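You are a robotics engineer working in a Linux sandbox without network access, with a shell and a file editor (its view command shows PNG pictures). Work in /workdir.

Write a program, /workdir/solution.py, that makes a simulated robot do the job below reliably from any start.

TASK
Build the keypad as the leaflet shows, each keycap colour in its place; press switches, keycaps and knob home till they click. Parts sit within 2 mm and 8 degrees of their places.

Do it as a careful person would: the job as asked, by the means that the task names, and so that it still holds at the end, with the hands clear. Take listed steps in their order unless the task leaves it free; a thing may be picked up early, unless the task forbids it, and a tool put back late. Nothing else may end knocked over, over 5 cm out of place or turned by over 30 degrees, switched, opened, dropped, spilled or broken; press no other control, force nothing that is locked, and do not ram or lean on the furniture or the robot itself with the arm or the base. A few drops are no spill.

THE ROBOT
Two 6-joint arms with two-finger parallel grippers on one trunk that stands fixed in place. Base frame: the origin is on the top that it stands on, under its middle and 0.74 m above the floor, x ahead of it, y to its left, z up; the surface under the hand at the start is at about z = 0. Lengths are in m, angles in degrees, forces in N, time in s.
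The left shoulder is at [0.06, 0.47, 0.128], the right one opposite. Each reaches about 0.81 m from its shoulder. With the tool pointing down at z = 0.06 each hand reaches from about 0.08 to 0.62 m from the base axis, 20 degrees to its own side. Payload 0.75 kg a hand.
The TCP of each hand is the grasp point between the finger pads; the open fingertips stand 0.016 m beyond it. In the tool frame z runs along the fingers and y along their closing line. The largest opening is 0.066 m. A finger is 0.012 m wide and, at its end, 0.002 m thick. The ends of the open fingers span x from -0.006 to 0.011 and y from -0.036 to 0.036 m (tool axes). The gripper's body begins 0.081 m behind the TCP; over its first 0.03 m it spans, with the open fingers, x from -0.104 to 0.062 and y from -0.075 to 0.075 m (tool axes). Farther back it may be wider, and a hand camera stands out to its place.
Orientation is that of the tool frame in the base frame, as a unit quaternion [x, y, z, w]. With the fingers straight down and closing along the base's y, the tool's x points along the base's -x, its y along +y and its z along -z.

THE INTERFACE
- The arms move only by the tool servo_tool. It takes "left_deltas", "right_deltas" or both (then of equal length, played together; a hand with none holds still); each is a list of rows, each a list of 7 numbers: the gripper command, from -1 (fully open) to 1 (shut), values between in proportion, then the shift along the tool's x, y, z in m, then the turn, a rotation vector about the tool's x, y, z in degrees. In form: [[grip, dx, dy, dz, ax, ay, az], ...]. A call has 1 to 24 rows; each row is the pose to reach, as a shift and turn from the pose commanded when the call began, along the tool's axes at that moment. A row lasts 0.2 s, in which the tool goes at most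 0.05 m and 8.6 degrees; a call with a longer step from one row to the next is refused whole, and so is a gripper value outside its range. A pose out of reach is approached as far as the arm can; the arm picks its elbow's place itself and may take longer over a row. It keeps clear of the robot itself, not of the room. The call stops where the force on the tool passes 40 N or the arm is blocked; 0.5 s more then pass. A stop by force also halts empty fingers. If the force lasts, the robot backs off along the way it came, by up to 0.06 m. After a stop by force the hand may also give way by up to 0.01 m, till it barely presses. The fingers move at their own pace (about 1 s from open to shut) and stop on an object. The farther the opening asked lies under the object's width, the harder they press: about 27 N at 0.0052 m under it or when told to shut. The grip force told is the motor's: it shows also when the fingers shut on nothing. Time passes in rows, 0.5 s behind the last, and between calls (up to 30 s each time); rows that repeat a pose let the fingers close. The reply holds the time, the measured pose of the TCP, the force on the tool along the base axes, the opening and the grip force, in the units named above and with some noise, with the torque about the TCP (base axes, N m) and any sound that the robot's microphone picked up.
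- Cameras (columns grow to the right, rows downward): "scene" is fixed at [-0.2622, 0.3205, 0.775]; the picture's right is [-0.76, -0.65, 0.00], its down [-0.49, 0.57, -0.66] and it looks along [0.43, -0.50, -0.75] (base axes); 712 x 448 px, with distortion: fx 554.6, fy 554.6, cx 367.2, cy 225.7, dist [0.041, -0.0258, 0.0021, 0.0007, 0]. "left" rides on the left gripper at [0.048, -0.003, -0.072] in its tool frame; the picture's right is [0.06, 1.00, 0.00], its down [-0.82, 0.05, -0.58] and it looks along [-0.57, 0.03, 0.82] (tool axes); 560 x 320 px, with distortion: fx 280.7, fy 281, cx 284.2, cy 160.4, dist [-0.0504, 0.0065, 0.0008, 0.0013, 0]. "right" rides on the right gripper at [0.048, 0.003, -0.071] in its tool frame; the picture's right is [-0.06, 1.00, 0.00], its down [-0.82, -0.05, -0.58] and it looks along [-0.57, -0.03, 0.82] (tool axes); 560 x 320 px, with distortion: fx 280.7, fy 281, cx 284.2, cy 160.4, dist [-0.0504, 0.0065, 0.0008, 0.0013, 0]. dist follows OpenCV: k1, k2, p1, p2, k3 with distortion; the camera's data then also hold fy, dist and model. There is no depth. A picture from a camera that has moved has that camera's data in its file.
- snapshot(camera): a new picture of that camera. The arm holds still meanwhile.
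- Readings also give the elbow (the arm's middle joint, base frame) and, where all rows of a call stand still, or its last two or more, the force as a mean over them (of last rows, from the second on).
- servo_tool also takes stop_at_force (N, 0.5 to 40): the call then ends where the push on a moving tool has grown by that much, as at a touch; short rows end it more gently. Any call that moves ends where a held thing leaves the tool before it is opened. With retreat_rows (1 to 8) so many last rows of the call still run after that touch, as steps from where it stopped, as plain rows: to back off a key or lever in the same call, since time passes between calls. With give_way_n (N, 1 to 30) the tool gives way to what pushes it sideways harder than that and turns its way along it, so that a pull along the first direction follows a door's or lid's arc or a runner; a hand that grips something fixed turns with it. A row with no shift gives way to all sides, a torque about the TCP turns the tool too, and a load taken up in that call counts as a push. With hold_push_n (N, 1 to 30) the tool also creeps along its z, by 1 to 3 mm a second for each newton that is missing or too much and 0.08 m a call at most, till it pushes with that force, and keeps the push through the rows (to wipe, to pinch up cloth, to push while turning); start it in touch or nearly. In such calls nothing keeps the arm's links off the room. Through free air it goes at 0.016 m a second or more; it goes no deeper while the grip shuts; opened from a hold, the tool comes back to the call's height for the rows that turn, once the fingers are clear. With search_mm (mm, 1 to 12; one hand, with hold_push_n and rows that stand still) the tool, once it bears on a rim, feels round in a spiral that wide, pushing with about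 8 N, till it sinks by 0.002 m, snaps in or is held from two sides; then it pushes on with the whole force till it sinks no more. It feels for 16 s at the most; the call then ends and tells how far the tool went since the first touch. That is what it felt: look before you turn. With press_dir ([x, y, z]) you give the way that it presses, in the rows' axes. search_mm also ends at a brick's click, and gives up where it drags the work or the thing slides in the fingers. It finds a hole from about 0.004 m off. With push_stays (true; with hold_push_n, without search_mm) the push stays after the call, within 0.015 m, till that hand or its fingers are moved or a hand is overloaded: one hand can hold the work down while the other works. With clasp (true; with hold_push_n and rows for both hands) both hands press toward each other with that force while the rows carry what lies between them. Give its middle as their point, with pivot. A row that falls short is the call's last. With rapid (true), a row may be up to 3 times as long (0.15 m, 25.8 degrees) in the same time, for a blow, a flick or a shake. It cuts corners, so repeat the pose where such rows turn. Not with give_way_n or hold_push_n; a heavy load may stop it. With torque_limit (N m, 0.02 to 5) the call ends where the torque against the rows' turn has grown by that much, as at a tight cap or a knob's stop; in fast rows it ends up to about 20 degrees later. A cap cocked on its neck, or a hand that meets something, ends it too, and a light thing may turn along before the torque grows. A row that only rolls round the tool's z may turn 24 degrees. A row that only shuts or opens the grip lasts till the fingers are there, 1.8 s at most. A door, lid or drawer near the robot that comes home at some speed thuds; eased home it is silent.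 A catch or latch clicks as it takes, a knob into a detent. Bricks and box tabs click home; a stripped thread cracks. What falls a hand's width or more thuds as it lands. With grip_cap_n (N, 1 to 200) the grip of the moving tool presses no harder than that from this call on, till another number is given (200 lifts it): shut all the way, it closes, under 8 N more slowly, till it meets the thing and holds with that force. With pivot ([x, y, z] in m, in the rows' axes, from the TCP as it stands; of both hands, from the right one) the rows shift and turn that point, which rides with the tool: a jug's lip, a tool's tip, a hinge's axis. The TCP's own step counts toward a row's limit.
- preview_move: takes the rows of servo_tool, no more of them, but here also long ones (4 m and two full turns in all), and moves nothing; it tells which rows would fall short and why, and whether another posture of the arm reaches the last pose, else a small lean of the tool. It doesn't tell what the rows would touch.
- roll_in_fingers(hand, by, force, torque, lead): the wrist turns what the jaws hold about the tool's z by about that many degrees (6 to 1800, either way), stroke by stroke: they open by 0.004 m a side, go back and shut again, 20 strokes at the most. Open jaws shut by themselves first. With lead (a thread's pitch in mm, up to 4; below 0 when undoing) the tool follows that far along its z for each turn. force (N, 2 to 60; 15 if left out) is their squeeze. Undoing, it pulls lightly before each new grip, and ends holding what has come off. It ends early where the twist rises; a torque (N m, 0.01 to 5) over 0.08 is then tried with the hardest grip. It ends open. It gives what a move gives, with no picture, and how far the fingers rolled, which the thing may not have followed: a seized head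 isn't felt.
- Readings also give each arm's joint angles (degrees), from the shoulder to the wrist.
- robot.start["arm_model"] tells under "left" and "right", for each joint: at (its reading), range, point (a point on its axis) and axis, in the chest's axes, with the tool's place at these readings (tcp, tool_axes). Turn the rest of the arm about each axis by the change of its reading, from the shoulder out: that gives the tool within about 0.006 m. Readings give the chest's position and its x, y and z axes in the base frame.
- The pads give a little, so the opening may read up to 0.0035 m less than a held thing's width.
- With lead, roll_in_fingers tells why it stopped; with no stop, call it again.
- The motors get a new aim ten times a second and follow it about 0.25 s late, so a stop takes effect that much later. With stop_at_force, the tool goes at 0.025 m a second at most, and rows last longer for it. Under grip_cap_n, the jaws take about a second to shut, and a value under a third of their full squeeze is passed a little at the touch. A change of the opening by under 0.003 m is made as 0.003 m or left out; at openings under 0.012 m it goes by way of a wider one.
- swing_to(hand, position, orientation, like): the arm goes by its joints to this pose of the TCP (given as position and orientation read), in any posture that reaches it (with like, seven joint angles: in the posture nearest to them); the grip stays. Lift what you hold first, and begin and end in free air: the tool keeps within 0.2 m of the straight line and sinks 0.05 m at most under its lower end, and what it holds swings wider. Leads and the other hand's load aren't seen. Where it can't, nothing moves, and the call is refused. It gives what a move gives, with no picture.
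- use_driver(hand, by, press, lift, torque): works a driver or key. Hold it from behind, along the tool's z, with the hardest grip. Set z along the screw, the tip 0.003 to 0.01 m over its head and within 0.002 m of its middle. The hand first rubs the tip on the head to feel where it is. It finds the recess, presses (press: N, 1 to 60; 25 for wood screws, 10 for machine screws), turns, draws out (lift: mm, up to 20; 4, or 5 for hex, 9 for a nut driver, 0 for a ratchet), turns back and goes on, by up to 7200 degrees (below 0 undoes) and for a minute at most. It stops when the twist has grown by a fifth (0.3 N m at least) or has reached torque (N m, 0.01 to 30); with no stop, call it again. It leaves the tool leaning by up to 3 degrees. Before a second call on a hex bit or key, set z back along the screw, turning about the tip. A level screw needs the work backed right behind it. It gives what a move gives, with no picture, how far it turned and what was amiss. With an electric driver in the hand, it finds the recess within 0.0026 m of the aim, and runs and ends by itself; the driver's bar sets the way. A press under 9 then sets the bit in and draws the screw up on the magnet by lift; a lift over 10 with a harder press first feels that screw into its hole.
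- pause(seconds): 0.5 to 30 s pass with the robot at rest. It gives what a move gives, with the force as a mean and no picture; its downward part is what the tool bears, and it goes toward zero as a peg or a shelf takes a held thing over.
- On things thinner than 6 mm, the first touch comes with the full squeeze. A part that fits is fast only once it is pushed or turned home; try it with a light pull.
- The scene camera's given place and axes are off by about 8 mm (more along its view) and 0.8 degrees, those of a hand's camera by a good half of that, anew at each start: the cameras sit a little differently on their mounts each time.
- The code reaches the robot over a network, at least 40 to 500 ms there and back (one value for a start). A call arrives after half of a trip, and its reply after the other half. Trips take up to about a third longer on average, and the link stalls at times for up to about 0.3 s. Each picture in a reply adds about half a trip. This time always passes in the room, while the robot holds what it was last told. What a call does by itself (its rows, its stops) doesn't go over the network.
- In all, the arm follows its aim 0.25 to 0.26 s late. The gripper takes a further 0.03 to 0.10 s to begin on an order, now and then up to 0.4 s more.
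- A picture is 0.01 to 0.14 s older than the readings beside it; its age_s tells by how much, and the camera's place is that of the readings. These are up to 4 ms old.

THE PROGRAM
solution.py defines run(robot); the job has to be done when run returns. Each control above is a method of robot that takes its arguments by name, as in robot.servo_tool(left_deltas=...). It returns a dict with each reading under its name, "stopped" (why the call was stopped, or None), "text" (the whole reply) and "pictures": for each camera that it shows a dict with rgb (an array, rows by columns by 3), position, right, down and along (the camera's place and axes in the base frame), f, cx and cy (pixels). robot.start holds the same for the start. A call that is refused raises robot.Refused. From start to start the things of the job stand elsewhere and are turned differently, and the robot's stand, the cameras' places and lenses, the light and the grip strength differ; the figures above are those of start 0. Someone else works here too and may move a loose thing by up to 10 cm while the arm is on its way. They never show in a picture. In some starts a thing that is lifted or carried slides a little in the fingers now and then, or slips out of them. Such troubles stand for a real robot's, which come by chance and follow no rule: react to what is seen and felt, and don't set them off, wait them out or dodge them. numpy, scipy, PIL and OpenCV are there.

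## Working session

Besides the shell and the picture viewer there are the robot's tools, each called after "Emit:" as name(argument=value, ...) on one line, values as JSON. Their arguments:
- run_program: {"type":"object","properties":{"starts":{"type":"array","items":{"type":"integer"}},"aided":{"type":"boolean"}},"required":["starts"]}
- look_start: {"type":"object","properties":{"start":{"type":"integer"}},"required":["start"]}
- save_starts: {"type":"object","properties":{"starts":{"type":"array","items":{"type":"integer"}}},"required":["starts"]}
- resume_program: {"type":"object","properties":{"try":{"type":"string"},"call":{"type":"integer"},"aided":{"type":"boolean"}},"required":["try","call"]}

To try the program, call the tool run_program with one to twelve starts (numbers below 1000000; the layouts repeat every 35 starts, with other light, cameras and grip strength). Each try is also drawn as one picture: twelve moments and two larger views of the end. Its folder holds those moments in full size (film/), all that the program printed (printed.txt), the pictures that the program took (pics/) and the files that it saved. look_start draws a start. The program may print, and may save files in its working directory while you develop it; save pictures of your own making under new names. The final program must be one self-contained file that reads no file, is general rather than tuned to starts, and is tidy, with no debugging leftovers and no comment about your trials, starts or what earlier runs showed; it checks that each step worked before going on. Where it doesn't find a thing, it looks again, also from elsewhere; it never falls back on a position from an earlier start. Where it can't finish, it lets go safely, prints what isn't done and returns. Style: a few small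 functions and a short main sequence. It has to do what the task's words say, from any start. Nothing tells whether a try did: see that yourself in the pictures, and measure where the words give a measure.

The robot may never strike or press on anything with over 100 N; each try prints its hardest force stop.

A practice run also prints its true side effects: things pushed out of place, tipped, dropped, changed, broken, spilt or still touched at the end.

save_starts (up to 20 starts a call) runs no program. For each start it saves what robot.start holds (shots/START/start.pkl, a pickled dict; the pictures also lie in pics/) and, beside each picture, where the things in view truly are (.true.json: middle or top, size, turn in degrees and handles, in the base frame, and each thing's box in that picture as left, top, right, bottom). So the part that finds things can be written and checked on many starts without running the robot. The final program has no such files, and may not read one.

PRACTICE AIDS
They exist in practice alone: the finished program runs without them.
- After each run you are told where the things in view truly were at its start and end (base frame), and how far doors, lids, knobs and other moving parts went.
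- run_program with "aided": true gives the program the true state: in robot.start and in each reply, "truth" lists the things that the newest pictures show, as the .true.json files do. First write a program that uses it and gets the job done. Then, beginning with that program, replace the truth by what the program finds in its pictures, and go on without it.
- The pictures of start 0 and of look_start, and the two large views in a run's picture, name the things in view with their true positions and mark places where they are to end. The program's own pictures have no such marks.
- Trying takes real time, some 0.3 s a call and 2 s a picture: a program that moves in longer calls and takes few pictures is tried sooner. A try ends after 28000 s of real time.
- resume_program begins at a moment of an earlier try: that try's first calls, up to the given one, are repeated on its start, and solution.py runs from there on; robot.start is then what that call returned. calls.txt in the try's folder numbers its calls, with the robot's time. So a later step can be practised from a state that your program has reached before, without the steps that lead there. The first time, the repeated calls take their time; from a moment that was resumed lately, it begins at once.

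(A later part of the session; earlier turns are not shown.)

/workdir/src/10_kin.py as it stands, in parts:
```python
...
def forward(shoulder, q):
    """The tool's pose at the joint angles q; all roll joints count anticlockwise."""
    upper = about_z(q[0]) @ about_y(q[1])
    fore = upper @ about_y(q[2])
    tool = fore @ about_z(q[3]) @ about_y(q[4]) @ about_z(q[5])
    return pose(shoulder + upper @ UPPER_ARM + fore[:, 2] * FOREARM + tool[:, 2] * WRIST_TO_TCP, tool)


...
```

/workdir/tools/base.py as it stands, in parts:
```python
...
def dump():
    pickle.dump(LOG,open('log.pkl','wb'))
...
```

```bash
cd /workdir; ls; ls runs tools src out | head -100; cat src/10_kin.py
```

```text
out
pics
runs
shots
solution.py
src
start0
tools
out:
cal1.pkl
cal4.pkl
m.png
m2.png
mo.pkl
sheet0.png
sheet1.png
sheet2.png
sheet3.png
sheet4.png
sheet5.png
stats.png

runs:
002_start1
004_start1
005_start1
006_start2
007_start2

src:
10_kin.py

tools:
base.py
cal1.py
cal2.py
cal3.py
cal4.py
fing.py
kin.py
mont.py
shape.py
sheet.py
stats.py
top.py
v0.py
import itertools

import cv2
import numpy as np
from scipy.spatial import ConvexHull
from scipy.spatial.transform import Rotation

MM = 0.001
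DEG = np.pi / 180


# ---------------------------------------------------------------- poses

def pose(position=(0, 0, 0), rotation=None):
    matrix = np.eye(4)
    matrix[:3, 3] = position
    if rotation is not None:
        matrix[:3, :3] = rotation
    return matrix


def about_y(angle):
    c, s = np.cos(angle), np.sin(angle)
    return np.array([[c, 0, s], [0, 1, 0], [-s, 0, c]])


def about_z(angle):
    c, s = np.cos(angle), np.sin(angle)
    return np.array([[c, -s, 0], [s, c, 0], [0, 0, 1]])


def flat(x, y, yaw, z=0.0):
    """The pose of something that stands level."""
    return pose((x, y, z), about_z(yaw))


def from_twist(twist):
    return pose(twist[:3], Rotation.from_rotvec(twist[3:]).as_matrix())


def to_twist(matrix):
    return np.r_[matrix[:3, 3], Rotation.from_matrix(matrix[:3, :3]).as_rotvec()]


def inverse(matrix):
    rotation = matrix[:3, :3].T
    return pose(-rotation @ matrix[:3, 3], rotation)


def apply(matrix, points):
    return np.asarray(points) @ matrix[:3, :3].T + matrix[:3, 3]


def raised(matrix, height):
    return pose((0, 0, height)) @ matrix


def heading(matrix):
    return np.arctan2(matrix[1, 0], matrix[0, 0])


def pointing_down(position, yaw, tilt=0.0):
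    """A tool pose whose camera faces along yaw; tilt swings the fingers that way too."""
    return pose(position, about_z(yaw) @ about_y(np.pi - tilt))


# ---------------------------------------------------------------- kinematics

UPPER_ARM = np.array([0.05955, 0.0, 0.3])
FOREARM = 0.3
WRIST_TO_TCP = 0.1998


def forward(shoulder, q):
    """The tool's pose at the joint angles q; all roll joints count anticlockwise."""
    upper = about_z(q[0]) @ about_y(q[1])
    fore = upper @ about_y(q[2])
    tool = fore @ about_z(q[3]) @ about_y(q[4]) @ about_z(q[5])
    return pose(shoulder + upper @ UPPER_ARM + fore[:, 2] * FOREARM + tool[:, 2] * WRIST_TO_TCP, tool)


def backward(shoulder, tool):
    """The elbow-up joint angles for a tool pose, or None beyond reach."""
    wrist = tool[:3, 3] - tool[:3, 2] * WRIST_TO_TCP - shoulder
    upper, span = np.linalg.norm(UPPER_ARM), np.linalg.norm(wrist)
    if not 0.03 < span < upper + FOREARM:
        return None
    lean = np.arccos(wrist[2] / span)
    first = lean - np.arccos((upper ** 2 + span ** 2 - FOREARM ** 2) / (2 * upper * span))
    second = lean + np.arccos((FOREARM ** 2 + span ** 2 - upper ** 2) / (2 * FOREARM * span))
    swing, lift = np.arctan2(wrist[1], wrist[0]), first - np.arctan2(UPPER_ARM[0], UPPER_ARM[2])
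    rest = (about_z(swing) @ about_y(second)).T @ tool[:3, :3]
    return np.array([swing, lift, second - lift, np.arctan2(rest[1, 2], rest[0, 2]),
                     np.arccos(np.clip(rest[2, 2], -1, 1)), np.arctan2(rest[2, 1], -rest[2, 0])])
```

```bash
cd /workdir; cat tools/base.py; cat solution.py
```

```text
import numpy as np, pickle, time
from scipy.spatial.transform import Rotation as Rot
LOG=[]
def call(robot,name,**k):
    t=time.time()
    r=getattr(robot,name)(**k)
    LOG.append((name,k,r))
    return r
def dump():
    pickle.dump(LOG,open('log.pkl','wb'))
def down(yaw=0,pitch=0):
    return Rot.from_euler('z',yaw,degrees=True)*Rot.from_euler('y',180+pitch,degrees=True)
class Arm:
    def __init__(s,robot,side):
        s.r=robot; s.side=side; s.grip=-1
        s.p=np.array(robot.start[side+'_position']); s.R=Rot.from_quat(robot.start[side+'_orientation'])
    def go(s,p=None,R=None,step=0.04,hold=0,grip=None,**k):
        p=s.p if p is None else np.array(p,float); R=s.R if R is None else R
        if grip is not None: s.grip=grip
        while True:
            d=s.R.inv().apply(p-s.p); rv=(s.R.inv()*R).as_rotvec(degrees=True)
            n=max(1,int(np.ceil(max(np.linalg.norm(d)/step,np.linalg.norm(rv)/8))))
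            m=min(n,24-hold)
            rows=[[s.grip,*(d*i/n),*(rv*i/n)] for i in range(1,m+1)]
            rows+=[rows[-1]]*hold
            rows=[[float(v) for v in r] for r in rows]
            r=call(s.r,'servo_tool',**{s.side+'_deltas':rows},**k)
            s.p=s.p+s.R.apply(d*m/n); s.R=s.R*Rot.from_rotvec(rv*m/n,degrees=True)
            if m==n: break
        mp=np.array(r[s.side+'_position']); mR=Rot.from_quat(r[s.side+'_orientation'])
        print('t',r['time_s'],'cmd',s.p.round(4),'err',((mp-s.p)*1000).round(1),'rot',(mR*s.R.inv()).as_rotvec(degrees=True).round(2),'F',r[s.side+'_wrist_force'],'w',r[s.side+'_gripper_width'],r[s.side+'_finger_force'],r['stopped'],list(r.get('pictures',{})))
        s.last=r; LOG[-1][1]['cmd']=(s.p.copy(),s.R.as_matrix())
        return r
    def snap(s):
        return call(s.r,'snapshot',camera=s.side)
import itertools

import cv2
import numpy as np
from scipy.spatial import ConvexHull
from scipy.spatial.transform import Rotation

MM = 0.001
DEG = np.pi / 180


# ---------------------------------------------------------------- poses

def pose(position=(0, 0, 0), rotation=None):
    matrix = np.eye(4)
    matrix[:3, 3] = position
    if rotation is not None:
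        matrix[:3, :3] = rotation
    return matrix


def about_y(angle):
    c, s = np.cos(angle), np.sin(angle)
    return np.array([[c, 0, s], [0, 1, 0], [-s, 0, c]])


def about_z(angle):
    c, s = np.cos(angle), np.sin(angle)
    return np.array([[c, -s, 0], [s, c, 0], [0, 0, 1]])


def flat(x, y, yaw, z=0.0):
    """The pose of something that stands level."""
    return pose((x, y, z), about_z(yaw))


def from_twist(twist):
    return pose(twist[:3], Rotation.from_rotvec(twist[3:]).as_matrix())


def to_twist(matrix):
    return np.r_[matrix[:3, 3], Rotation.from_matrix(matrix[:3, :3]).as_rotvec()]


def inverse(matrix):
    rotation = matrix[:3, :3].T
    return pose(-rotation @ matrix[:3, 3], rotation)


def apply(matrix, points):
    return np.asarray(points) @ matrix[:3, :3].T + matrix[:3, 3]


def raised(matrix, height):
    return pose((0, 0, height)) @ matrix


def heading(matrix):
    return np.arctan2(matrix[1, 0], matrix[0, 0])


def pointing_down(position, yaw, tilt=0.0):
    """A tool pose whose camera faces along yaw; tilt swings the fingers that way too."""
    return pose(position, about_z(yaw) @ about_y(np.pi - tilt))


# ---------------------------------------------------------------- kinematics

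UPPER_ARM = np.array([0.05955, 0.0, 0.3])
FOREARM = 0.3
WRIST_TO_TCP = 0.1998


def forward(shoulder, q):
    """The tool's pose at the joint angles q; all roll joints count anticlockwise."""
    upper = about_z(q[0]) @ about_y(q[1])
    fore = upper @ about_y(q[2])
    tool = fore @ about_z(q[3]) @ about_y(q[4]) @ about_z(q[5])
    return pose(shoulder + upper @ UPPER_ARM + fore[:, 2] * FOREARM + tool[:, 2] * WRIST_TO_TCP, tool)


def backward(shoulder, tool):
    """The elbow-up joint angles for a tool pose, or None beyond reach."""
    wrist = tool[:3, 3] - tool[:3, 2] * WRIST_TO_TCP - shoulder
    upper, span = np.linalg.norm(UPPER_ARM), np.linalg.norm(wrist)
    if not 0.03 < span < upper + FOREARM:
        return None
    lean = np.arccos(wrist[2] / span)
    first = lean - np.arccos((upper ** 2 + span ** 2 - FOREARM ** 2) / (2 * upper * span))
    second = lean + np.arccos((FOREARM ** 2 + span ** 2 - upper ** 2) / (2 * FOREARM * span))
    swing, lift = np.arctan2(wrist[1], wrist[0]), first - np.arctan2(UPPER_ARM[0], UPPER_ARM[2])
    rest = (about_z(swing) @ about_y(second)).T @ tool[:3, :3]
    return np.array([swing, lift, second - lift, np.arctan2(rest[1, 2], rest[0, 2]),
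                     np.arccos(np.clip(rest[2, 2], -1, 1)), np.arctan2(rest[2, 1], -rest[2, 0])])
import pickle,re
def run(robot):
    S=np.array([.06,-.47,.128]); hub=pointing_down((.3,-.22,.1),.8)
    robot.swing_to(hand='left',position=[.36,.47,.25],orientation=[0,1,0,0])
    r=robot.swing_to(hand='right',position=hub[:3,3].tolist(),orientation=Rotation.from_matrix(hub[:3,:3]).as_quat().tolist())
    q0=backward(S,hub); print(np.degrees(q0),r['right_joint angles'])
    rng=np.random.default_rng(0); out=[]
    while len(out)<900:
        k=len(out)%3
        if k==0: a=rng.uniform(-110,10)*DEG; d=rng.uniform(.05,.22); xy=d*np.cos(a),d*np.sin(a)
        elif k==1: a=rng.uniform(-20,110)*DEG; d=rng.uniform(.11,.28); xy=S[0]+d*np.cos(a),S[1]+d*np.sin(a)
        else: xy=rng.uniform(.02,.47),rng.uniform(-.53,.1)
        t=pointing_down((*xy,rng.uniform(.018,.12)),rng.uniform(-np.pi,np.pi),rng.uniform(-30,30)*DEG)
        q=backward(S,t)
        if q is None or abs(q[5])>170*DEG or abs(q[3])>80*DEG or q[2]>176*DEG or q[2]<25*DEG: continue
        Q=np.linspace(q0,q,21)[1:]
        rows=[]
        for qq in Q:
            w=to_twist(inverse(hub)@forward(S,qq)); rows.append([-1.,*w[:3].tolist(),*np.degrees(w[3:]).tolist()])
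        try: txt=robot.preview_move(right_deltas=rows)['text']
        except robot.Refused as e: txt='refused '+str(e)
        out.append((Q,txt))
    pickle.dump(out,open('prev.pkl','wb'))
```

```bash
cd /workdir; cat tools/v0.py; cat tools/shape.py; cat tools/fing.py; cat tools/mont.py
```

```text
import numpy as np, cv2, pickle
from scipy.spatial.transform import Rotation as Rot
from scipy.ndimage import map_coordinates
def T(R=np.eye(3),p=(0,0,0)):
    M=np.eye(4); M[:3,:3]=R; M[:3,3]=p; return M
def expT(v): return T(Rot.from_rotvec(v[3:]).as_matrix(),v[:3])
def rz(a): return Rot.from_euler('z',a,degrees=True).as_matrix()
def camT(p):
    R=np.array([p['right'],p['down'],p['along']]).T; u,_,vt=np.linalg.svd(R); return T(u@vt,p['position'])
def proj(p,X):
    x=X[:,0]/X[:,2]; y=X[:,1]/X[:,2]; k1,k2,p1,p2,k3=p['dist']; r=x*x+y*y; g=1+k1*r+k2*r*r
    return np.c_[p['f']*(x*g+2*p1*x*y+p2*(r+2*x*x))+p['cx'], p['fy']*(y*g+p1*(r+2*y*y)+2*p2*x*y)+p['cy']]
def tr(M,X): return X@M[:3,:3].T+M[:3,3]
def rect(cx,cy,w,h,z):
    c=np.array([[cx-w/2,cy-h/2,z],[cx+w/2,cy-h/2,z],[cx+w/2,cy+h/2,z],[cx-w/2,cy+h/2,z]])*1e-3
    return [(c[i],c[(i+1)%4]) for i in range(4)]
def draw(im,p,M,E,col=(0,255,0),s=1):
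    for a,b in E:
        X=tr(M,np.linspace(a,b,8))
        if X[:,2].min()<0.01: continue
        u=(proj(p,X)+.5)*s-.5
        cv2.polylines(im,[np.round(u*16).astype(np.int32)],False,col,1,cv2.LINE_AA,4)
def shots(run,side):
    out=[];last=None
    for n,k,r in pickle.load(open(f'runs/{run}/log.pkl','rb')):
        if n=='snapshot':
            if side in r['pictures']: out.append((r['pictures'][side],last,r.get('truth')))
        elif side+'_position' in r: last=r
    return out
def box(w,h,z0,z1,w1=None):
    a=rect(0,0,w,h,z0); b=rect(0,0,w1 or w,w1 or h,z1); return a+b+[(a[i][0],b[i][0]) for i in range(4)]

def samples(E,step=0.002,trim=0.001):
    P=[];D=[];G=[]
    for g,(a,b) in enumerate(E):
        L=np.linalg.norm(b-a); n=max(2,int((L-2*trim)/step)+1)
        for t in np.linspace(trim,L-trim,n): P.append(a+(b-a)*t/L); D.append((b-a)/L); G.append(g)
    return np.array(P),np.array(D),np.array(G)
def prep(p):
    if 'f32' not in p: p['f32']=p['rgb'].astype(np.float32)
    return p['f32']
def samp(im,uv):
    sh=uv.shape[:-1]; u=uv.reshape(-1,sh[-1],2).astype(np.float32)
    return cv2.remap(im,u[...,0],u[...,1],cv2.INTER_CUBIC,borderMode=cv2.BORDER_REPLICATE).reshape(*sh,-1)
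def measure(p,M,P,D,r,mask=None):
    X=tr(M,P); u=proj(p,X); t=proj(p,X+D@M[:3,:3].T*1e-4)-u; t/=np.linalg.norm(t,axis=1)[:,None]; n=np.c_[t[:,1],-t[:,0]]
    ok=(u[:,0]>3)&(u[:,0]<556)&(u[:,1]>3)&(u[:,1]<316)&(X[:,2]>0.02)
    if mask is not None: ok&=samp(mask,u[None])[0,:,0]<0.5
    k=np.arange(-r-1.5,r+1.6,.5)
    I=sum(samp(prep(p),u[:,None]+n[:,None]*k[None,:,None]+t[:,None]*s) for s in(-1,0,1))/3
    g=np.linalg.norm(I[:,4:]-I[:,:-4],axis=2); k=k[2:-2]
    pk=(g[:,1:-1]>=g[:,2:])&(g[:,1:-1]>=g[:,:-2])
    sc=np.where(pk,np.minimum(g[:,1:-1],40)*np.exp(-.5*(k[1:-1]/r)**2*2),0)
    j=sc.argmax(1)+1; i=np.arange(len(j)); a,b,c=g[i,j-1],g[i,j],g[i,j+1]
    d=k[j]+.25*(a-c)/np.minimum(a-2*b+c,-1e-6)
    return u,n,d,np.where(ok&(sc.max(1)>0),b,0),ok
def jac(p,M,P,n):
    u=proj(p,tr(M,P))
    return np.array([((proj(p,tr(M@expT(e*1e-6),P))-u)*n).sum(1)/1e-6 for e in np.eye(6)]).T
def fit(p,M,P,D,mask,radii=(8,6,4,3,2,1.5,1.5)):
    for r in radii:
        u,n,d,s,ok=measure(p,M,P,D,r,mask); J=jac(p,M,P,n); x=np.zeros(6)
        for it in range(5):
            e=d-J@x; w=np.clip((s-6)/20,0,1)/(1+(e/(r*.25))**2)
            H=J.T@(J*w[:,None])+np.diag([1e4]*3+[100]*3); x=np.linalg.solve(H,J.T@(w*d))
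        M=M@expT(x)
    return M,(np.abs(e)<.7)[ok&(s>8)].sum()/max(ok.sum(),1),ok.sum(),(u,n,d,s,ok,e,w,H)
def coarse(p,M,P,D,mask):
    im=cv2.GaussianBlur(prep(p),(0,0),1.5); gx=cv2.Sobel(im,-1,1,0)/8; gy=cv2.Sobel(im,-1,0,1)/8
    if mask is not None: gx*=(1-mask)[...,None]; gy*=(1-mask)[...,None]
    best=[]
    for yaw in np.arange(-6,7,2):
      for dz in (-.008,0,.008):
        m=M@T(rz(yaw),[0,0,dz]); X=tr(m,P); u=proj(p,X); t=proj(p,X+D@m[:3,:3].T*1e-4)-u; t/=np.linalg.norm(t,axis=1)[:,None]
        o=np.mgrid[-30:31:2,-30:31:2].reshape(2,-1).T
        uv=np.round(u[None]+o[:,None]).astype(int); ok=(uv[...,0]>=0)&(uv[...,0]<560)&(uv[...,1]>=0)&(uv[...,1]<320); uv=np.clip(uv,0,[559,319])
        g=np.linalg.norm(gx[uv[...,1],uv[...,0]]*t[None,:,1,None]-gy[uv[...,1],uv[...,0]]*t[None,:,0,None],axis=2)
        s=(np.minimum(g,10)*ok).sum(1); j=s.argmax()
        m=m.copy(); m[:2,3]+=o[j]*m[2,3]/p['f']; best.append((s[j],m))
    return [b[1] for b in sorted(best,key=lambda b:-b[0])[:3]]
import sys; sys.path.insert(0,'tools')
from v0 import *; from mont import mont
from scipy.optimize import least_squares
np.set_printoptions(suppress=True,linewidth=200,precision=2)
S=shots('006_start2','right'); CW,MT,mask,obs,xx=pickle.load(open('out/cal4.pkl','rb'))
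def ring(w,z,n=4):
    if n==4: return rect(0,0,w,w,z)
    a=np.arange(n+1)*2*np.pi/n; c=np.c_[np.cos(a)*w/2,np.sin(a)*w/2,np.full(n+1,z)]*1e-3/[np.cos(np.pi/n)**.67,np.cos(np.pi/n)**.67,1]
    return [(c[i],c[i+1]) for i in range(n)]
def hull(w0,z0,w1,z1,n=4):
    from scipy.spatial import ConvexHull
    return ConvexHull([e[0] for e in ring(w0,z0,n)+ring(w1,z1,n)]).equations
def vis(P,eye,H):
    ok=np.ones(len(P),bool)
    for h in H:
        a=P@h[:,:3].T+h[:,3]+1e-4; b=(eye@h[:,:3].T+h[:,3])[None]; t=a/(a-b+1e-12)
        lo=np.where(a>0,np.where(b>0,9,t),0).max(1); hi=np.where((a<=0)&(b>0),t,1).min(1); ok&=lo>=hi
    return ok
def pts(E,n): 
    t=np.linspace(.15,.85,n)[:,None]; return np.vstack([a+(b-a)*t for a,b in E]),np.vstack([np.tile((b-a)/np.linalg.norm(b-a),(n,1)) for a,b in E])
def sw(v):
    f,zf,w,zw,t,zt,r=v
    return ring(f,0)+ring(w,zf)+ring(w,zw)+ring(t,zt)+ring(r,zt)+[(a[0],b[0]) for a,b in zip(ring(f,0)+ring(w,zf)+ring(w,zw),ring(f,zf)+ring(w,zw)+ring(t,zt))],[hull(f,0,f,zf),hull(w,zf,w,zw),hull(w,zw,t,zt)]
def cap(v):
    w,t,h=v; return ring(w,0)+ring(t,h)+[(a[0],b[0]) for a,b in zip(ring(w,0),ring(t,h))],[hull(w,0,t,h)]
def knob(v):
    w,t,h=v; return ring(w,0,24)+ring(t,h,24),[hull(w,0,t,h,24)]
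ims=[]
for name,mod,v0,idx,pos,n in[('sw',sw,[14,5,15.6,8,13.5,11,6.6],range(25,31),(.396,-.246,32),7),('cap',cap,[18,15.5,10],range(31,37),(.213,-.337,-46),8),('knob',knob,[26,25.5,16],[37,38,42],(.23,.031,0),2),('cap',cap,[18,15.5,10],[43,44,47,48],(.16,-.228,-74),8)]:
    v=np.array(v0,float); idx=list(idx); Ms=[]
    for i in idx:
        p=S[i][0]; M=np.linalg.inv(CW[i])@T(rz(pos[2]),[*pos[:2],0]); E,H=mod(v); P,D=pts(E,n); k=vis(P,np.linalg.inv(M)[:3,3],H); P=P[k];D=D[k]
        best=[]
        for dx in np.arange(-4,4.1,.4):
            for dy in np.arange(-4,4.1,.4):
                m=M@T(p=[dx*1e-3,dy*1e-3,0]); u,nn,d,s,ok=measure(p,m,P,D,1); best.append((np.minimum(s,50).sum(),m))
        Ms.append(max(best,key=lambda b:b[0])[1])
    x=np.r_[v,np.zeros(6*len(idx))]
    for r in(2.5,2,1.5,1.5,1.2,1.2):
        me=[]
        for j,i in enumerate(idx):
            p=S[i][0]; M=Ms[j]@expT(x[len(v)+6*j:][:6]*[1e-3,1e-3,1e-3,.01745,.01745,.01745]); E,H=mod(x[:len(v)]); P,D=pts(E,n); k=vis(P,np.linalg.inv(M)[:3,3],H)
            u,nn,d,s,ok=measure(p,M,P,D,r); k&=s>12; me.append((k,(u+nn*d[:,None])[k],nn[k],np.clip(s[k]/40,0,1)))
        def res(x):
            P,D=pts(mod(x[:len(v)])[0],n); o=[]
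            for j,i in enumerate(idx):
                y=x[len(v)+6*j:][:6]; M=Ms[j]@expT(y*[1e-3,1e-3,1e-3,.01745,.01745,.01745]); k,u,nn,w=me[j]
                o+=[((proj(S[i][0],tr(M,P[k]))-u)*nn).sum(1)*w,y*[.02,.02,.3,1.5,1.5,.05]]
            return np.concatenate(o+[(x[:len(v)]-v)*.1])
        s=least_squares(res,x,loss='cauchy',f_scale=.4); x=s.x
    print(name,x[:len(v)],np.std(s.fun))
    for j,i in enumerate(idx):
        p=S[i][0]; M=Ms[j]@expT(x[len(v)+6*j:][:6]*[1e-3,1e-3,1e-3,.01745,.01745,.01745]); W=CW[i]@M; print('  ',(W[:3,3]-[*pos[:2],0])*1e3,Rot.from_matrix(W[:3,:3]@rz(-pos[2])).as_rotvec(degrees=True))
        if len(ims)<16 and j in(0,2,3,4,5):
            im=cv2.resize(p['rgb'][:,:,::-1],None,fx=5,fy=5,interpolation=cv2.INTER_CUBIC); E,H=mod(x[:len(v)]); P,D=pts(E,n); k=vis(P,np.linalg.inv(M)[:3,3],H)
            for u in proj(p,tr(M,P[k])): cv2.circle(im,tuple(np.round((u+.5)*5-.5).astype(int).tolist()),1,(0,255,0),-1)
            c=(proj(p,tr(M,np.array([[0,0,.007]])))[0]*5).astype(int); ims.append(im[max(c[1]-190,0):c[1]+190,c[0]-190:c[0]+190].copy())
mont(ims[:12],'out/m.png',4,1)
import sys; sys.path.insert(0,'tools')
from v0 import *; from mont import mont; from kin import *
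from scipy.optimize import least_squares
np.set_printoptions(suppress=True,linewidth=200,precision=2)
S=shots('006_start2','right'); CW,MT,mask,obs,xx=pickle.load(open('out/cal4.pkl','rb'))
C=np.linalg.inv(MT)
# rough image points: left finger A,B,O,I ; right finger A,B,O,I at widest and at 0.0197
pick={3:([(183,97),(189,120),(20,146),(112,319)],[(370,87),(366,112),(545,127),(445,319)]),8:([(248,93),(251,116),(100,141),(212,319)],[(301,90),(300,112),(455,126),(341,319)])}
def verts(v,w,sg):
    V=v.reshape(-1,3).copy(); V[:,1]=sg*(V[:,1]+w*500); return V*1e-3
v=np.array([[6,0,16],[-5,0,16],[14,30,-20],[-12,0,-35.]]).ravel()
def lres(v):
    o=[]
    for i,(l,r) in pick.items():
        for sg,q in((-1,l),(1,r)):
            u=proj(S[i][0],tr(C,verts(v,S[i][1]['right_gripper_width'],sg))); o+=list((u[:3]-q[:3]).ravel()); d=u[3]-u[1]; o.append(np.cross(d/np.linalg.norm(d),np.array(q[3])-u[1]))
    return np.r_[o,(v[11]+35)]
s=least_squares(lres,v); v=s.x; print(v.reshape(-1,3),np.std(s.fun))
def pts(V):
    P=[];D=[]
    for a,b,t in((0,2,np.linspace(.04,.8,20)),(0,1,np.linspace(.2,.8,5)),(1,3,np.linspace(.04,.95,25))):
        P.append(V[a]+(V[b]-V[a])*t[:,None]); D.append(np.tile((V[b]-V[a])/np.linalg.norm(V[b]-V[a]),(len(t),1)))
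    return np.vstack(P),np.vstack(D)
idx=range(3,11); x=np.r_[v,np.zeros(6)]
sc=np.array([1e-3]*3+[.01745]*3)
for r in(4,3,2,1.5,1.5):
    me=[]
    for i in idx:
        for sg in(-1,1):
            P,D=pts(verts(x[:12],S[i][1]['right_gripper_width'],sg)); u,n,d,s,ok=measure(S[i][0],C@expT(x[12:]*sc),P,D,r); k=s>25; me.append((i,sg,k,(u+n*d[:,None])[k],n[k]))
    def res(x):
        o=[((proj(S[i][0],tr(C@expT(x[12:]*sc),pts(verts(x[:12],S[i][1]['right_gripper_width'],sg))[0][k]))-u)*n).sum(1) for i,sg,k,u,n in me]
        return np.concatenate(o+[[x[11]+35,(x[8]-v[8])],x[12:]*[9,1,9,1,9,1]])
    s=least_squares(res,x,loss='cauchy',f_scale=.3); x=s.x
print(x[:12].reshape(-1,3),x[12:],np.median(np.abs(s.fun)))
ims=[]
for i in (3,6,9,10):
    p=S[i][0]; im=cv2.resize(p['rgb'][:,:,::-1],None,fx=1.5,fy=1.5)
    for sg in(-1,1):
        for u in proj(p,tr(C@expT(x[12:]*sc),pts(verts(x[:12],S[i][1]['right_gripper_width'],sg))[0])): cv2.circle(im,tuple(np.round((u+.5)*1.5-.5).astype(int).tolist()),1,(0,255,0),-1)
    ims.append(im)
mont(ims,'out/m.png',2,1)
import sys,cv2,numpy as np,glob
def mont(ims,out,cols=2,scale=1.0,labels=None):
    ims=[cv2.resize(i,None,fx=scale,fy=scale,interpolation=cv2.INTER_CUBIC if scale>=1 else cv2.INTER_AREA) for i in ims]
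    h=max(i.shape[0] for i in ims); w=max(i.shape[1] for i in ims)
    o=np.zeros((h*((len(ims)+cols-1)//cols),w*cols,3),np.uint8)
    for k,i in enumerate(ims):
        if labels: cv2.putText(i,str(labels[k]),(3,14),0,0.5,(0,255,255),1)
        o[k//cols*h:k//cols*h+i.shape[0],k%cols*w:k%cols*w+i.shape[1]]=i
    cv2.imwrite(out,o)
if __name__=='__main__':
    fs=sys.argv[4:]
    mont([cv2.imread(f) for f in fs],sys.argv[1],int(sys.argv[2]),float(sys.argv[3]),[f.split('/')[-1] for f in fs])
```

View /workdir/start0/pics/000_scene.png

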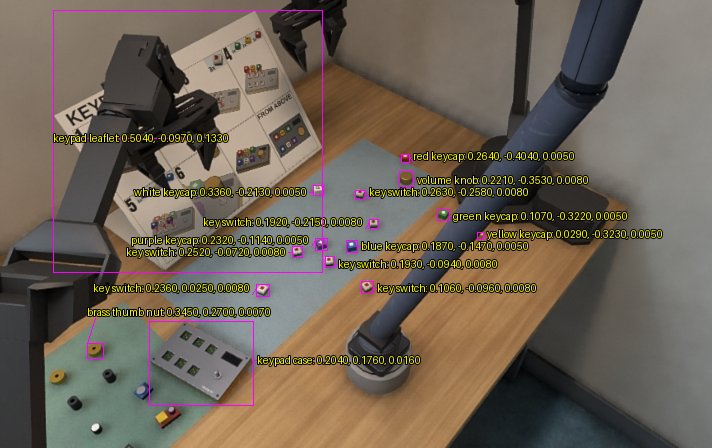

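```bash
cd /workdir; cat > tools/prev.py <<'E'
import pickle,re,collections,numpy as np
exec(open('src/10_kin.py').read())
np.set_printoptions(suppress=True,linewidth=200,precision=3)
D=pickle.load(open('runs/007_start2/prev.pkl','rb'))
c=collections.Counter(re.sub(r'[-\d.]+','N',t)[:260] for Q,t in D)
for k,v in c.most_common(25): print(v,k)
print([t for Q,t in D if 'short' in t][:3])
E
python tools/prev.py; cat shots/2/pics/000_scene.true.json | head -c 3000
```

```text
415 every row is in reach
42 right hand would fall short: row N, N (row N: the arm would meet the robot's body; short by N m and N degrees; no clear posture reaches the last pose from here; it does with the tool turned by [N, N, N] degrees about the base axes)
36 right hand would fall short: row N, N, N, N (row N: the arm would meet the robot's body; short by N m and N degrees; no clear posture reaches the last pose from here; it does with the tool turned by [N, N, N] degrees about the base axes)
35 right hand would fall short: row N, N, N, N, N, N, N, N (row N: the arm would meet the robot's body; short by N m and N degrees; no clear posture reaches the last pose from here)
35 right hand would fall short: row N, N, N, N, N, N (row N: the arm would meet the robot's body; short by N m and N degrees; no clear posture reaches the last pose from here; it does with the tool turned by [N, N, N] degrees about the base axes)
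34 right hand would fall short: row N, N, N, N, N, N, N, N, N (row N: the arm would meet the robot's body; short by N m and N degrees; no clear posture reaches the last pose from here)
32 right hand would fall short: row N, N, N, N, N (row N: the arm would meet the robot's body; short by N m and N degrees; no clear posture reaches the last pose from here; it does with the tool turned by [N, N, N] degrees about the base axes)
29 right hand would fall short: row N, N, N, N, N, N, N, N, N, N (row N: the arm would meet the robot's body; short by N m and N degrees; no clear posture reaches the last pose from here)
29 right hand would fall short: row N, N, N (row N: the arm would meet the robot's body; short by N m and N degrees; no clear posture reaches the last pose from here; it does with the tool turned by [N, N, N] degrees about the base axes)
25 right hand would fall short: row N (row N: the arm would meet the robot's body; short by N m and N degrees; no clear posture reaches the last pose from here; it does with the tool turned by [N, N, N] degrees about the base axes)
23 right hand would fall short: row N, N, N, N, N, N, N (row N: the arm would meet the robot's body; short by N m and N degrees; no clear posture reaches the last pose from here)
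19 right hand would fall short: row N, N, N, N, N, N, N (row N: the arm would meet the robot's body; short by N m and N degrees; no clear posture reaches the last pose from here; it does with the tool turned by [N, N, N] degrees about the base axes)
18 right hand would fall short: row N, N, N, N, N, N, N, N, N, N, N (row N: the arm would meet the robot's body; short by N m and N degrees; no clear posture reaches the last pose from here)
18 right hand would fall short: row N, N, N (row N: the arm would meet the robot's body; short by N m and N degrees; no clear posture reaches the last pose from here)
16 right hand would fall short: row N, N, N, N, N, N (row N: the arm would meet the robot's body; short by N m and N degrees; no clear posture reaches the last pose from here)
14 right hand would fall short: row N, N, N, N, N, N, N, N, N, N, N, N (row N: the arm would meet the robot's body; short by N m and N degrees; no clear posture reaches the last pose from here)
13 right hand would fall short: row N, N, N, N (row N: the arm would meet the robot's body; short by N m and N degrees; no clear posture reaches the last pose from here)
13 right hand would fall short: row N, N, N, N, N (row N: the arm would meet the robot's body; short by N m and N degrees; no clear posture reaches the last pose from here)
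10 right hand would fall short: row N, N, N, N, N, N, N, N (row N: the arm would meet the robot's body; short by N m and N degrees; no clear posture reaches the last pose from here; it does with the tool turned by [N, N, N] degrees about the base axes)
10 right hand would fall short: row N, N (row N: the arm would meet the robot's body; short by N m and N degrees; no clear posture reaches the last pose from here)
7 right hand would fall short: row N (row N: joint N at its end (N is at the shoulder); short by N m and N degrees; another posture of the arm reaches the last pose)
4 right hand would fall short: row N, N, N, N (row N: joint N at its end (N is at the shoulder); short by N m and N degrees; another posture of the arm reaches the last pose)
3 right hand would fall short: row N, N (row N: joint N at its end (N is at the shoulder); short by N m and N degrees; another posture of the arm reaches the last pose)
3 right hand would fall short: row N, N, N, N, N, N, N, N, N, N, N (row N: the arm would meet the robot's body; short by N m and N degrees; no clear posture reaches the last pose from here; it does with the tool turned by [N, N, N] degrees about the base axes)
3 right hand would fall short: row N (row N: the arm would meet the robot's body; short by N m and N degrees; another posture of the arm reaches the last pose)
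["right hand would fall short: row 19, 20 (row 19: the arm would meet the robot's body; short by 0.005 m and 2.0 degrees; no clear posture reaches the last pose from here; it does with the tool turned by [14.0, 1.0, -5.0] degrees about the base axes)", "right hand would fall short: row 9, 10, 11, 12, 13, 14, 15, 16, 17, 18, 19, 20 (row 9: the arm would meet the robot's body; short by 0.014 m and 2.0 degrees; no clear posture reaches the last pose from here)", 'right hand would fall short: row 17, 18, 19, 20 (row 17: joint 6 at its end (1 is at the shoulder); short by 0.004 m and 50.0 degrees; another posture of the arm reaches the last pose)']
{"time_s": 0.0, "things": [{"name": "keypad case", "centre": [0.276, -0.111, 0.016], "size": [0.132, 0.078, 0.032], "yaw": -88.0, "tilt": 0, "foot_top_z": [0.0, 0.032], "box": [306, 258, 380, 328]}, {"name": "key switch", "centre": [0.323, 0.001, 0.008], "size": [0.016, 0.016, 0.015], "yaw": -95.0, "tilt": 0, "foot_top_z": [0.0, 0.015], "box": [281, 318, 293, 329]}, {"name": "red keycap", "centre": [0.387, -0.133, 0.005], "size": [0.018, 0.018, 0.01], "yaw": 122.0, "tilt": 0, "foot_top_z": [0.0, 0.01], "box": [300, 256, 310, 266]}, {"name": "key switch", "centre": [0.37, -0.205, 0.008], "size": [0.016, 0.016, 0.015], "yaw": 22.0, "tilt": 0, "foot_top_z": [0.0, 0.015], "box": [328, 237, 337, 246]}, {"name": "yellow keycap", "centre": [0.213, -0.337, 0.005], "size": [0.018, 0.018, 0.01], "yaw": -46.0, "tilt": 0, "foot_top_z": [0.0, 0.01], "box": [427, 227, 438, 237]}, {"name": "key switch", "centre": [0.087, 0.009, 0.008], "size": [0.016, 0.016, 0.015], "yaw": -48.0, "tilt": 0, "foot_top_z": [0.0, 0.015], "box": [391, 387, 403, 399]}, {"name": "green keycap", "centre": [0.253, -0.015, 0.005], "size": [0.018, 0.018, 0.01], "yaw": -22.0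, "tilt": 0, "foot_top_z": [0.0, 0.01], "box": [317, 329, 330, 342]}, {"name": "key switch", "centre": [0.135, -0.169, 0.008], "size": [0.016, 0.016, 0.015], "yaw": 110.0, "tilt": 0, "foot_top_z": [0.0, 0.015], "box": [420, 300, 430, 309]}, {"name": "blue keycap", "centre": [0.153, -0.107, 0.005], "size": [0.018, 0.018, 0.01], "yaw": 126.0, "tilt": 0, "foot_top_z": [0.0, 0.01], "box": [394, 319, 405, 330]}, {"name": "key switch", "centre": [0.396, -0.246, 0.008], "size": [0.016, 0.016, 0.015], "yaw": 32.0, "tilt": 0, "foot_top_z": [0.0, 0.015], "box": [330, 220, 338, 228]}, {"name": "white keycap", "centre": [0.402, -0.321, 0.005], "size": [0.018, 0.018, 0.01], "yaw": 32.0, "tilt": 0, "foot_top_z": [0.0, 0.01], "box": [348, 198, 357, 207]}, {"name": "key switch", "centre": [0.365, -0.065, 0.008], "size": [0.016, 0.016, 0.015], "yaw": -38.0, "tilt": 0, "foot_top_z": [0.0, 0.015], "box": [287, 284, 297, 294]}, {"name": "purple keycap", "centre": [0.16, -0.228, 0.005], "size": [0.018, 0.018, 0.01], "yaw": -74.0, "tilt": 0, "foot_top_z": [0.0, 0.01], "box": [423, 272, 434, 284]}, {"name": "volume knob", "centre": [0.23, 0.031, 0.008], "size": [0.026, 0.026, 0.016], "yaw": 162.0, "tilt": 0, "foot_top_z": [0.0, 0.016], "box": [311, 351, 327, 369]}, {"name": "gold cover plate", "centre": [0.373, 0.51, 0.014], "size": [0.216, 0.058, 0.003], "yaw": -88.0, "tilt": 0, "foot_top_z": [0.012, 0.015]}, {"name": "cover rest", "centre": [0.373, 0.51, 0.006], "size": [0.16, 0.05, 0.012], "yaw": -90.0, "tilt": 0, "foot_top_z": [0.0, 0.012]}]}
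```

```bash
cd /workdir; cat > tools/prev.py <<'E'
import pickle,re,collections,numpy as np
exec(open('src/10_kin.py').read())
from scipy.optimize import minimize
np.set_printoptions(suppress=True,linewidth=200,precision=3)
D=pickle.load(open('runs/007_start2/prev.pkl','rb'))
S=np.array([.06,-.47,.128])
X=[];Y=[];K=[]
for i,(Q,t) in enumerate(D):
    if 'joint 6' in t: continue
    m=re.search(r'\(row (\d+): the arm would meet',t)
    n=int(m.group(1))-1 if m else 20
    for j in range(max(0,n-3),n): X.append(Q[j]);Y.append(0);K.append(i%3)
    if m: X.append(Q[n]);Y.append(1);K.append(i%3)
X=np.array(X);Y=np.array(Y);K=np.array(K)
T=np.array([forward(S,q) for q in X])
import matplotlib; matplotlib.use('Agg'); import matplotlib.pyplot as plt
f,a=plt.subplots(2,3,figsize=(18,11))
P=T[:,:3,3]; W=P-T[:,:3,2]*.2; B=P-T[:,:3,2]*.1
for ax,p in zip(a[0],(P,B,W)): ax.scatter(p[:,0],p[:,1],c=Y,s=8,cmap='coolwarm'); ax.set_aspect('equal'); ax.grid()
d=np.degrees(X)
a[1,0].scatter(d[K==1,1],d[K==1,2],c=Y[K==1],s=8,cmap='coolwarm')
a[1,1].scatter(np.linalg.norm((B-S)[K==1,:2],axis=1),d[K==1,5],c=Y[K==1],s=8,cmap='coolwarm')
a[1,2].scatter(d[:,4],d[:,5],c=Y,s=8,cmap='coolwarm')
plt.savefig('out/m.png',dpi=70)
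pickle.dump((X,Y,K,T),open('out/prevXY.pkl','wb'))
E
python tools/prev.py
```

```text
Traceback (most recent call last):
  File "/workdir/tools/prev.py", line 16, in <module>
    import matplotlib; matplotlib.use('Agg'); import matplotlib.pyplot as plt
    ^^^^^^^^^^^^^^^^^
ModuleNotFoundError: No module named 'matplotlib'
```

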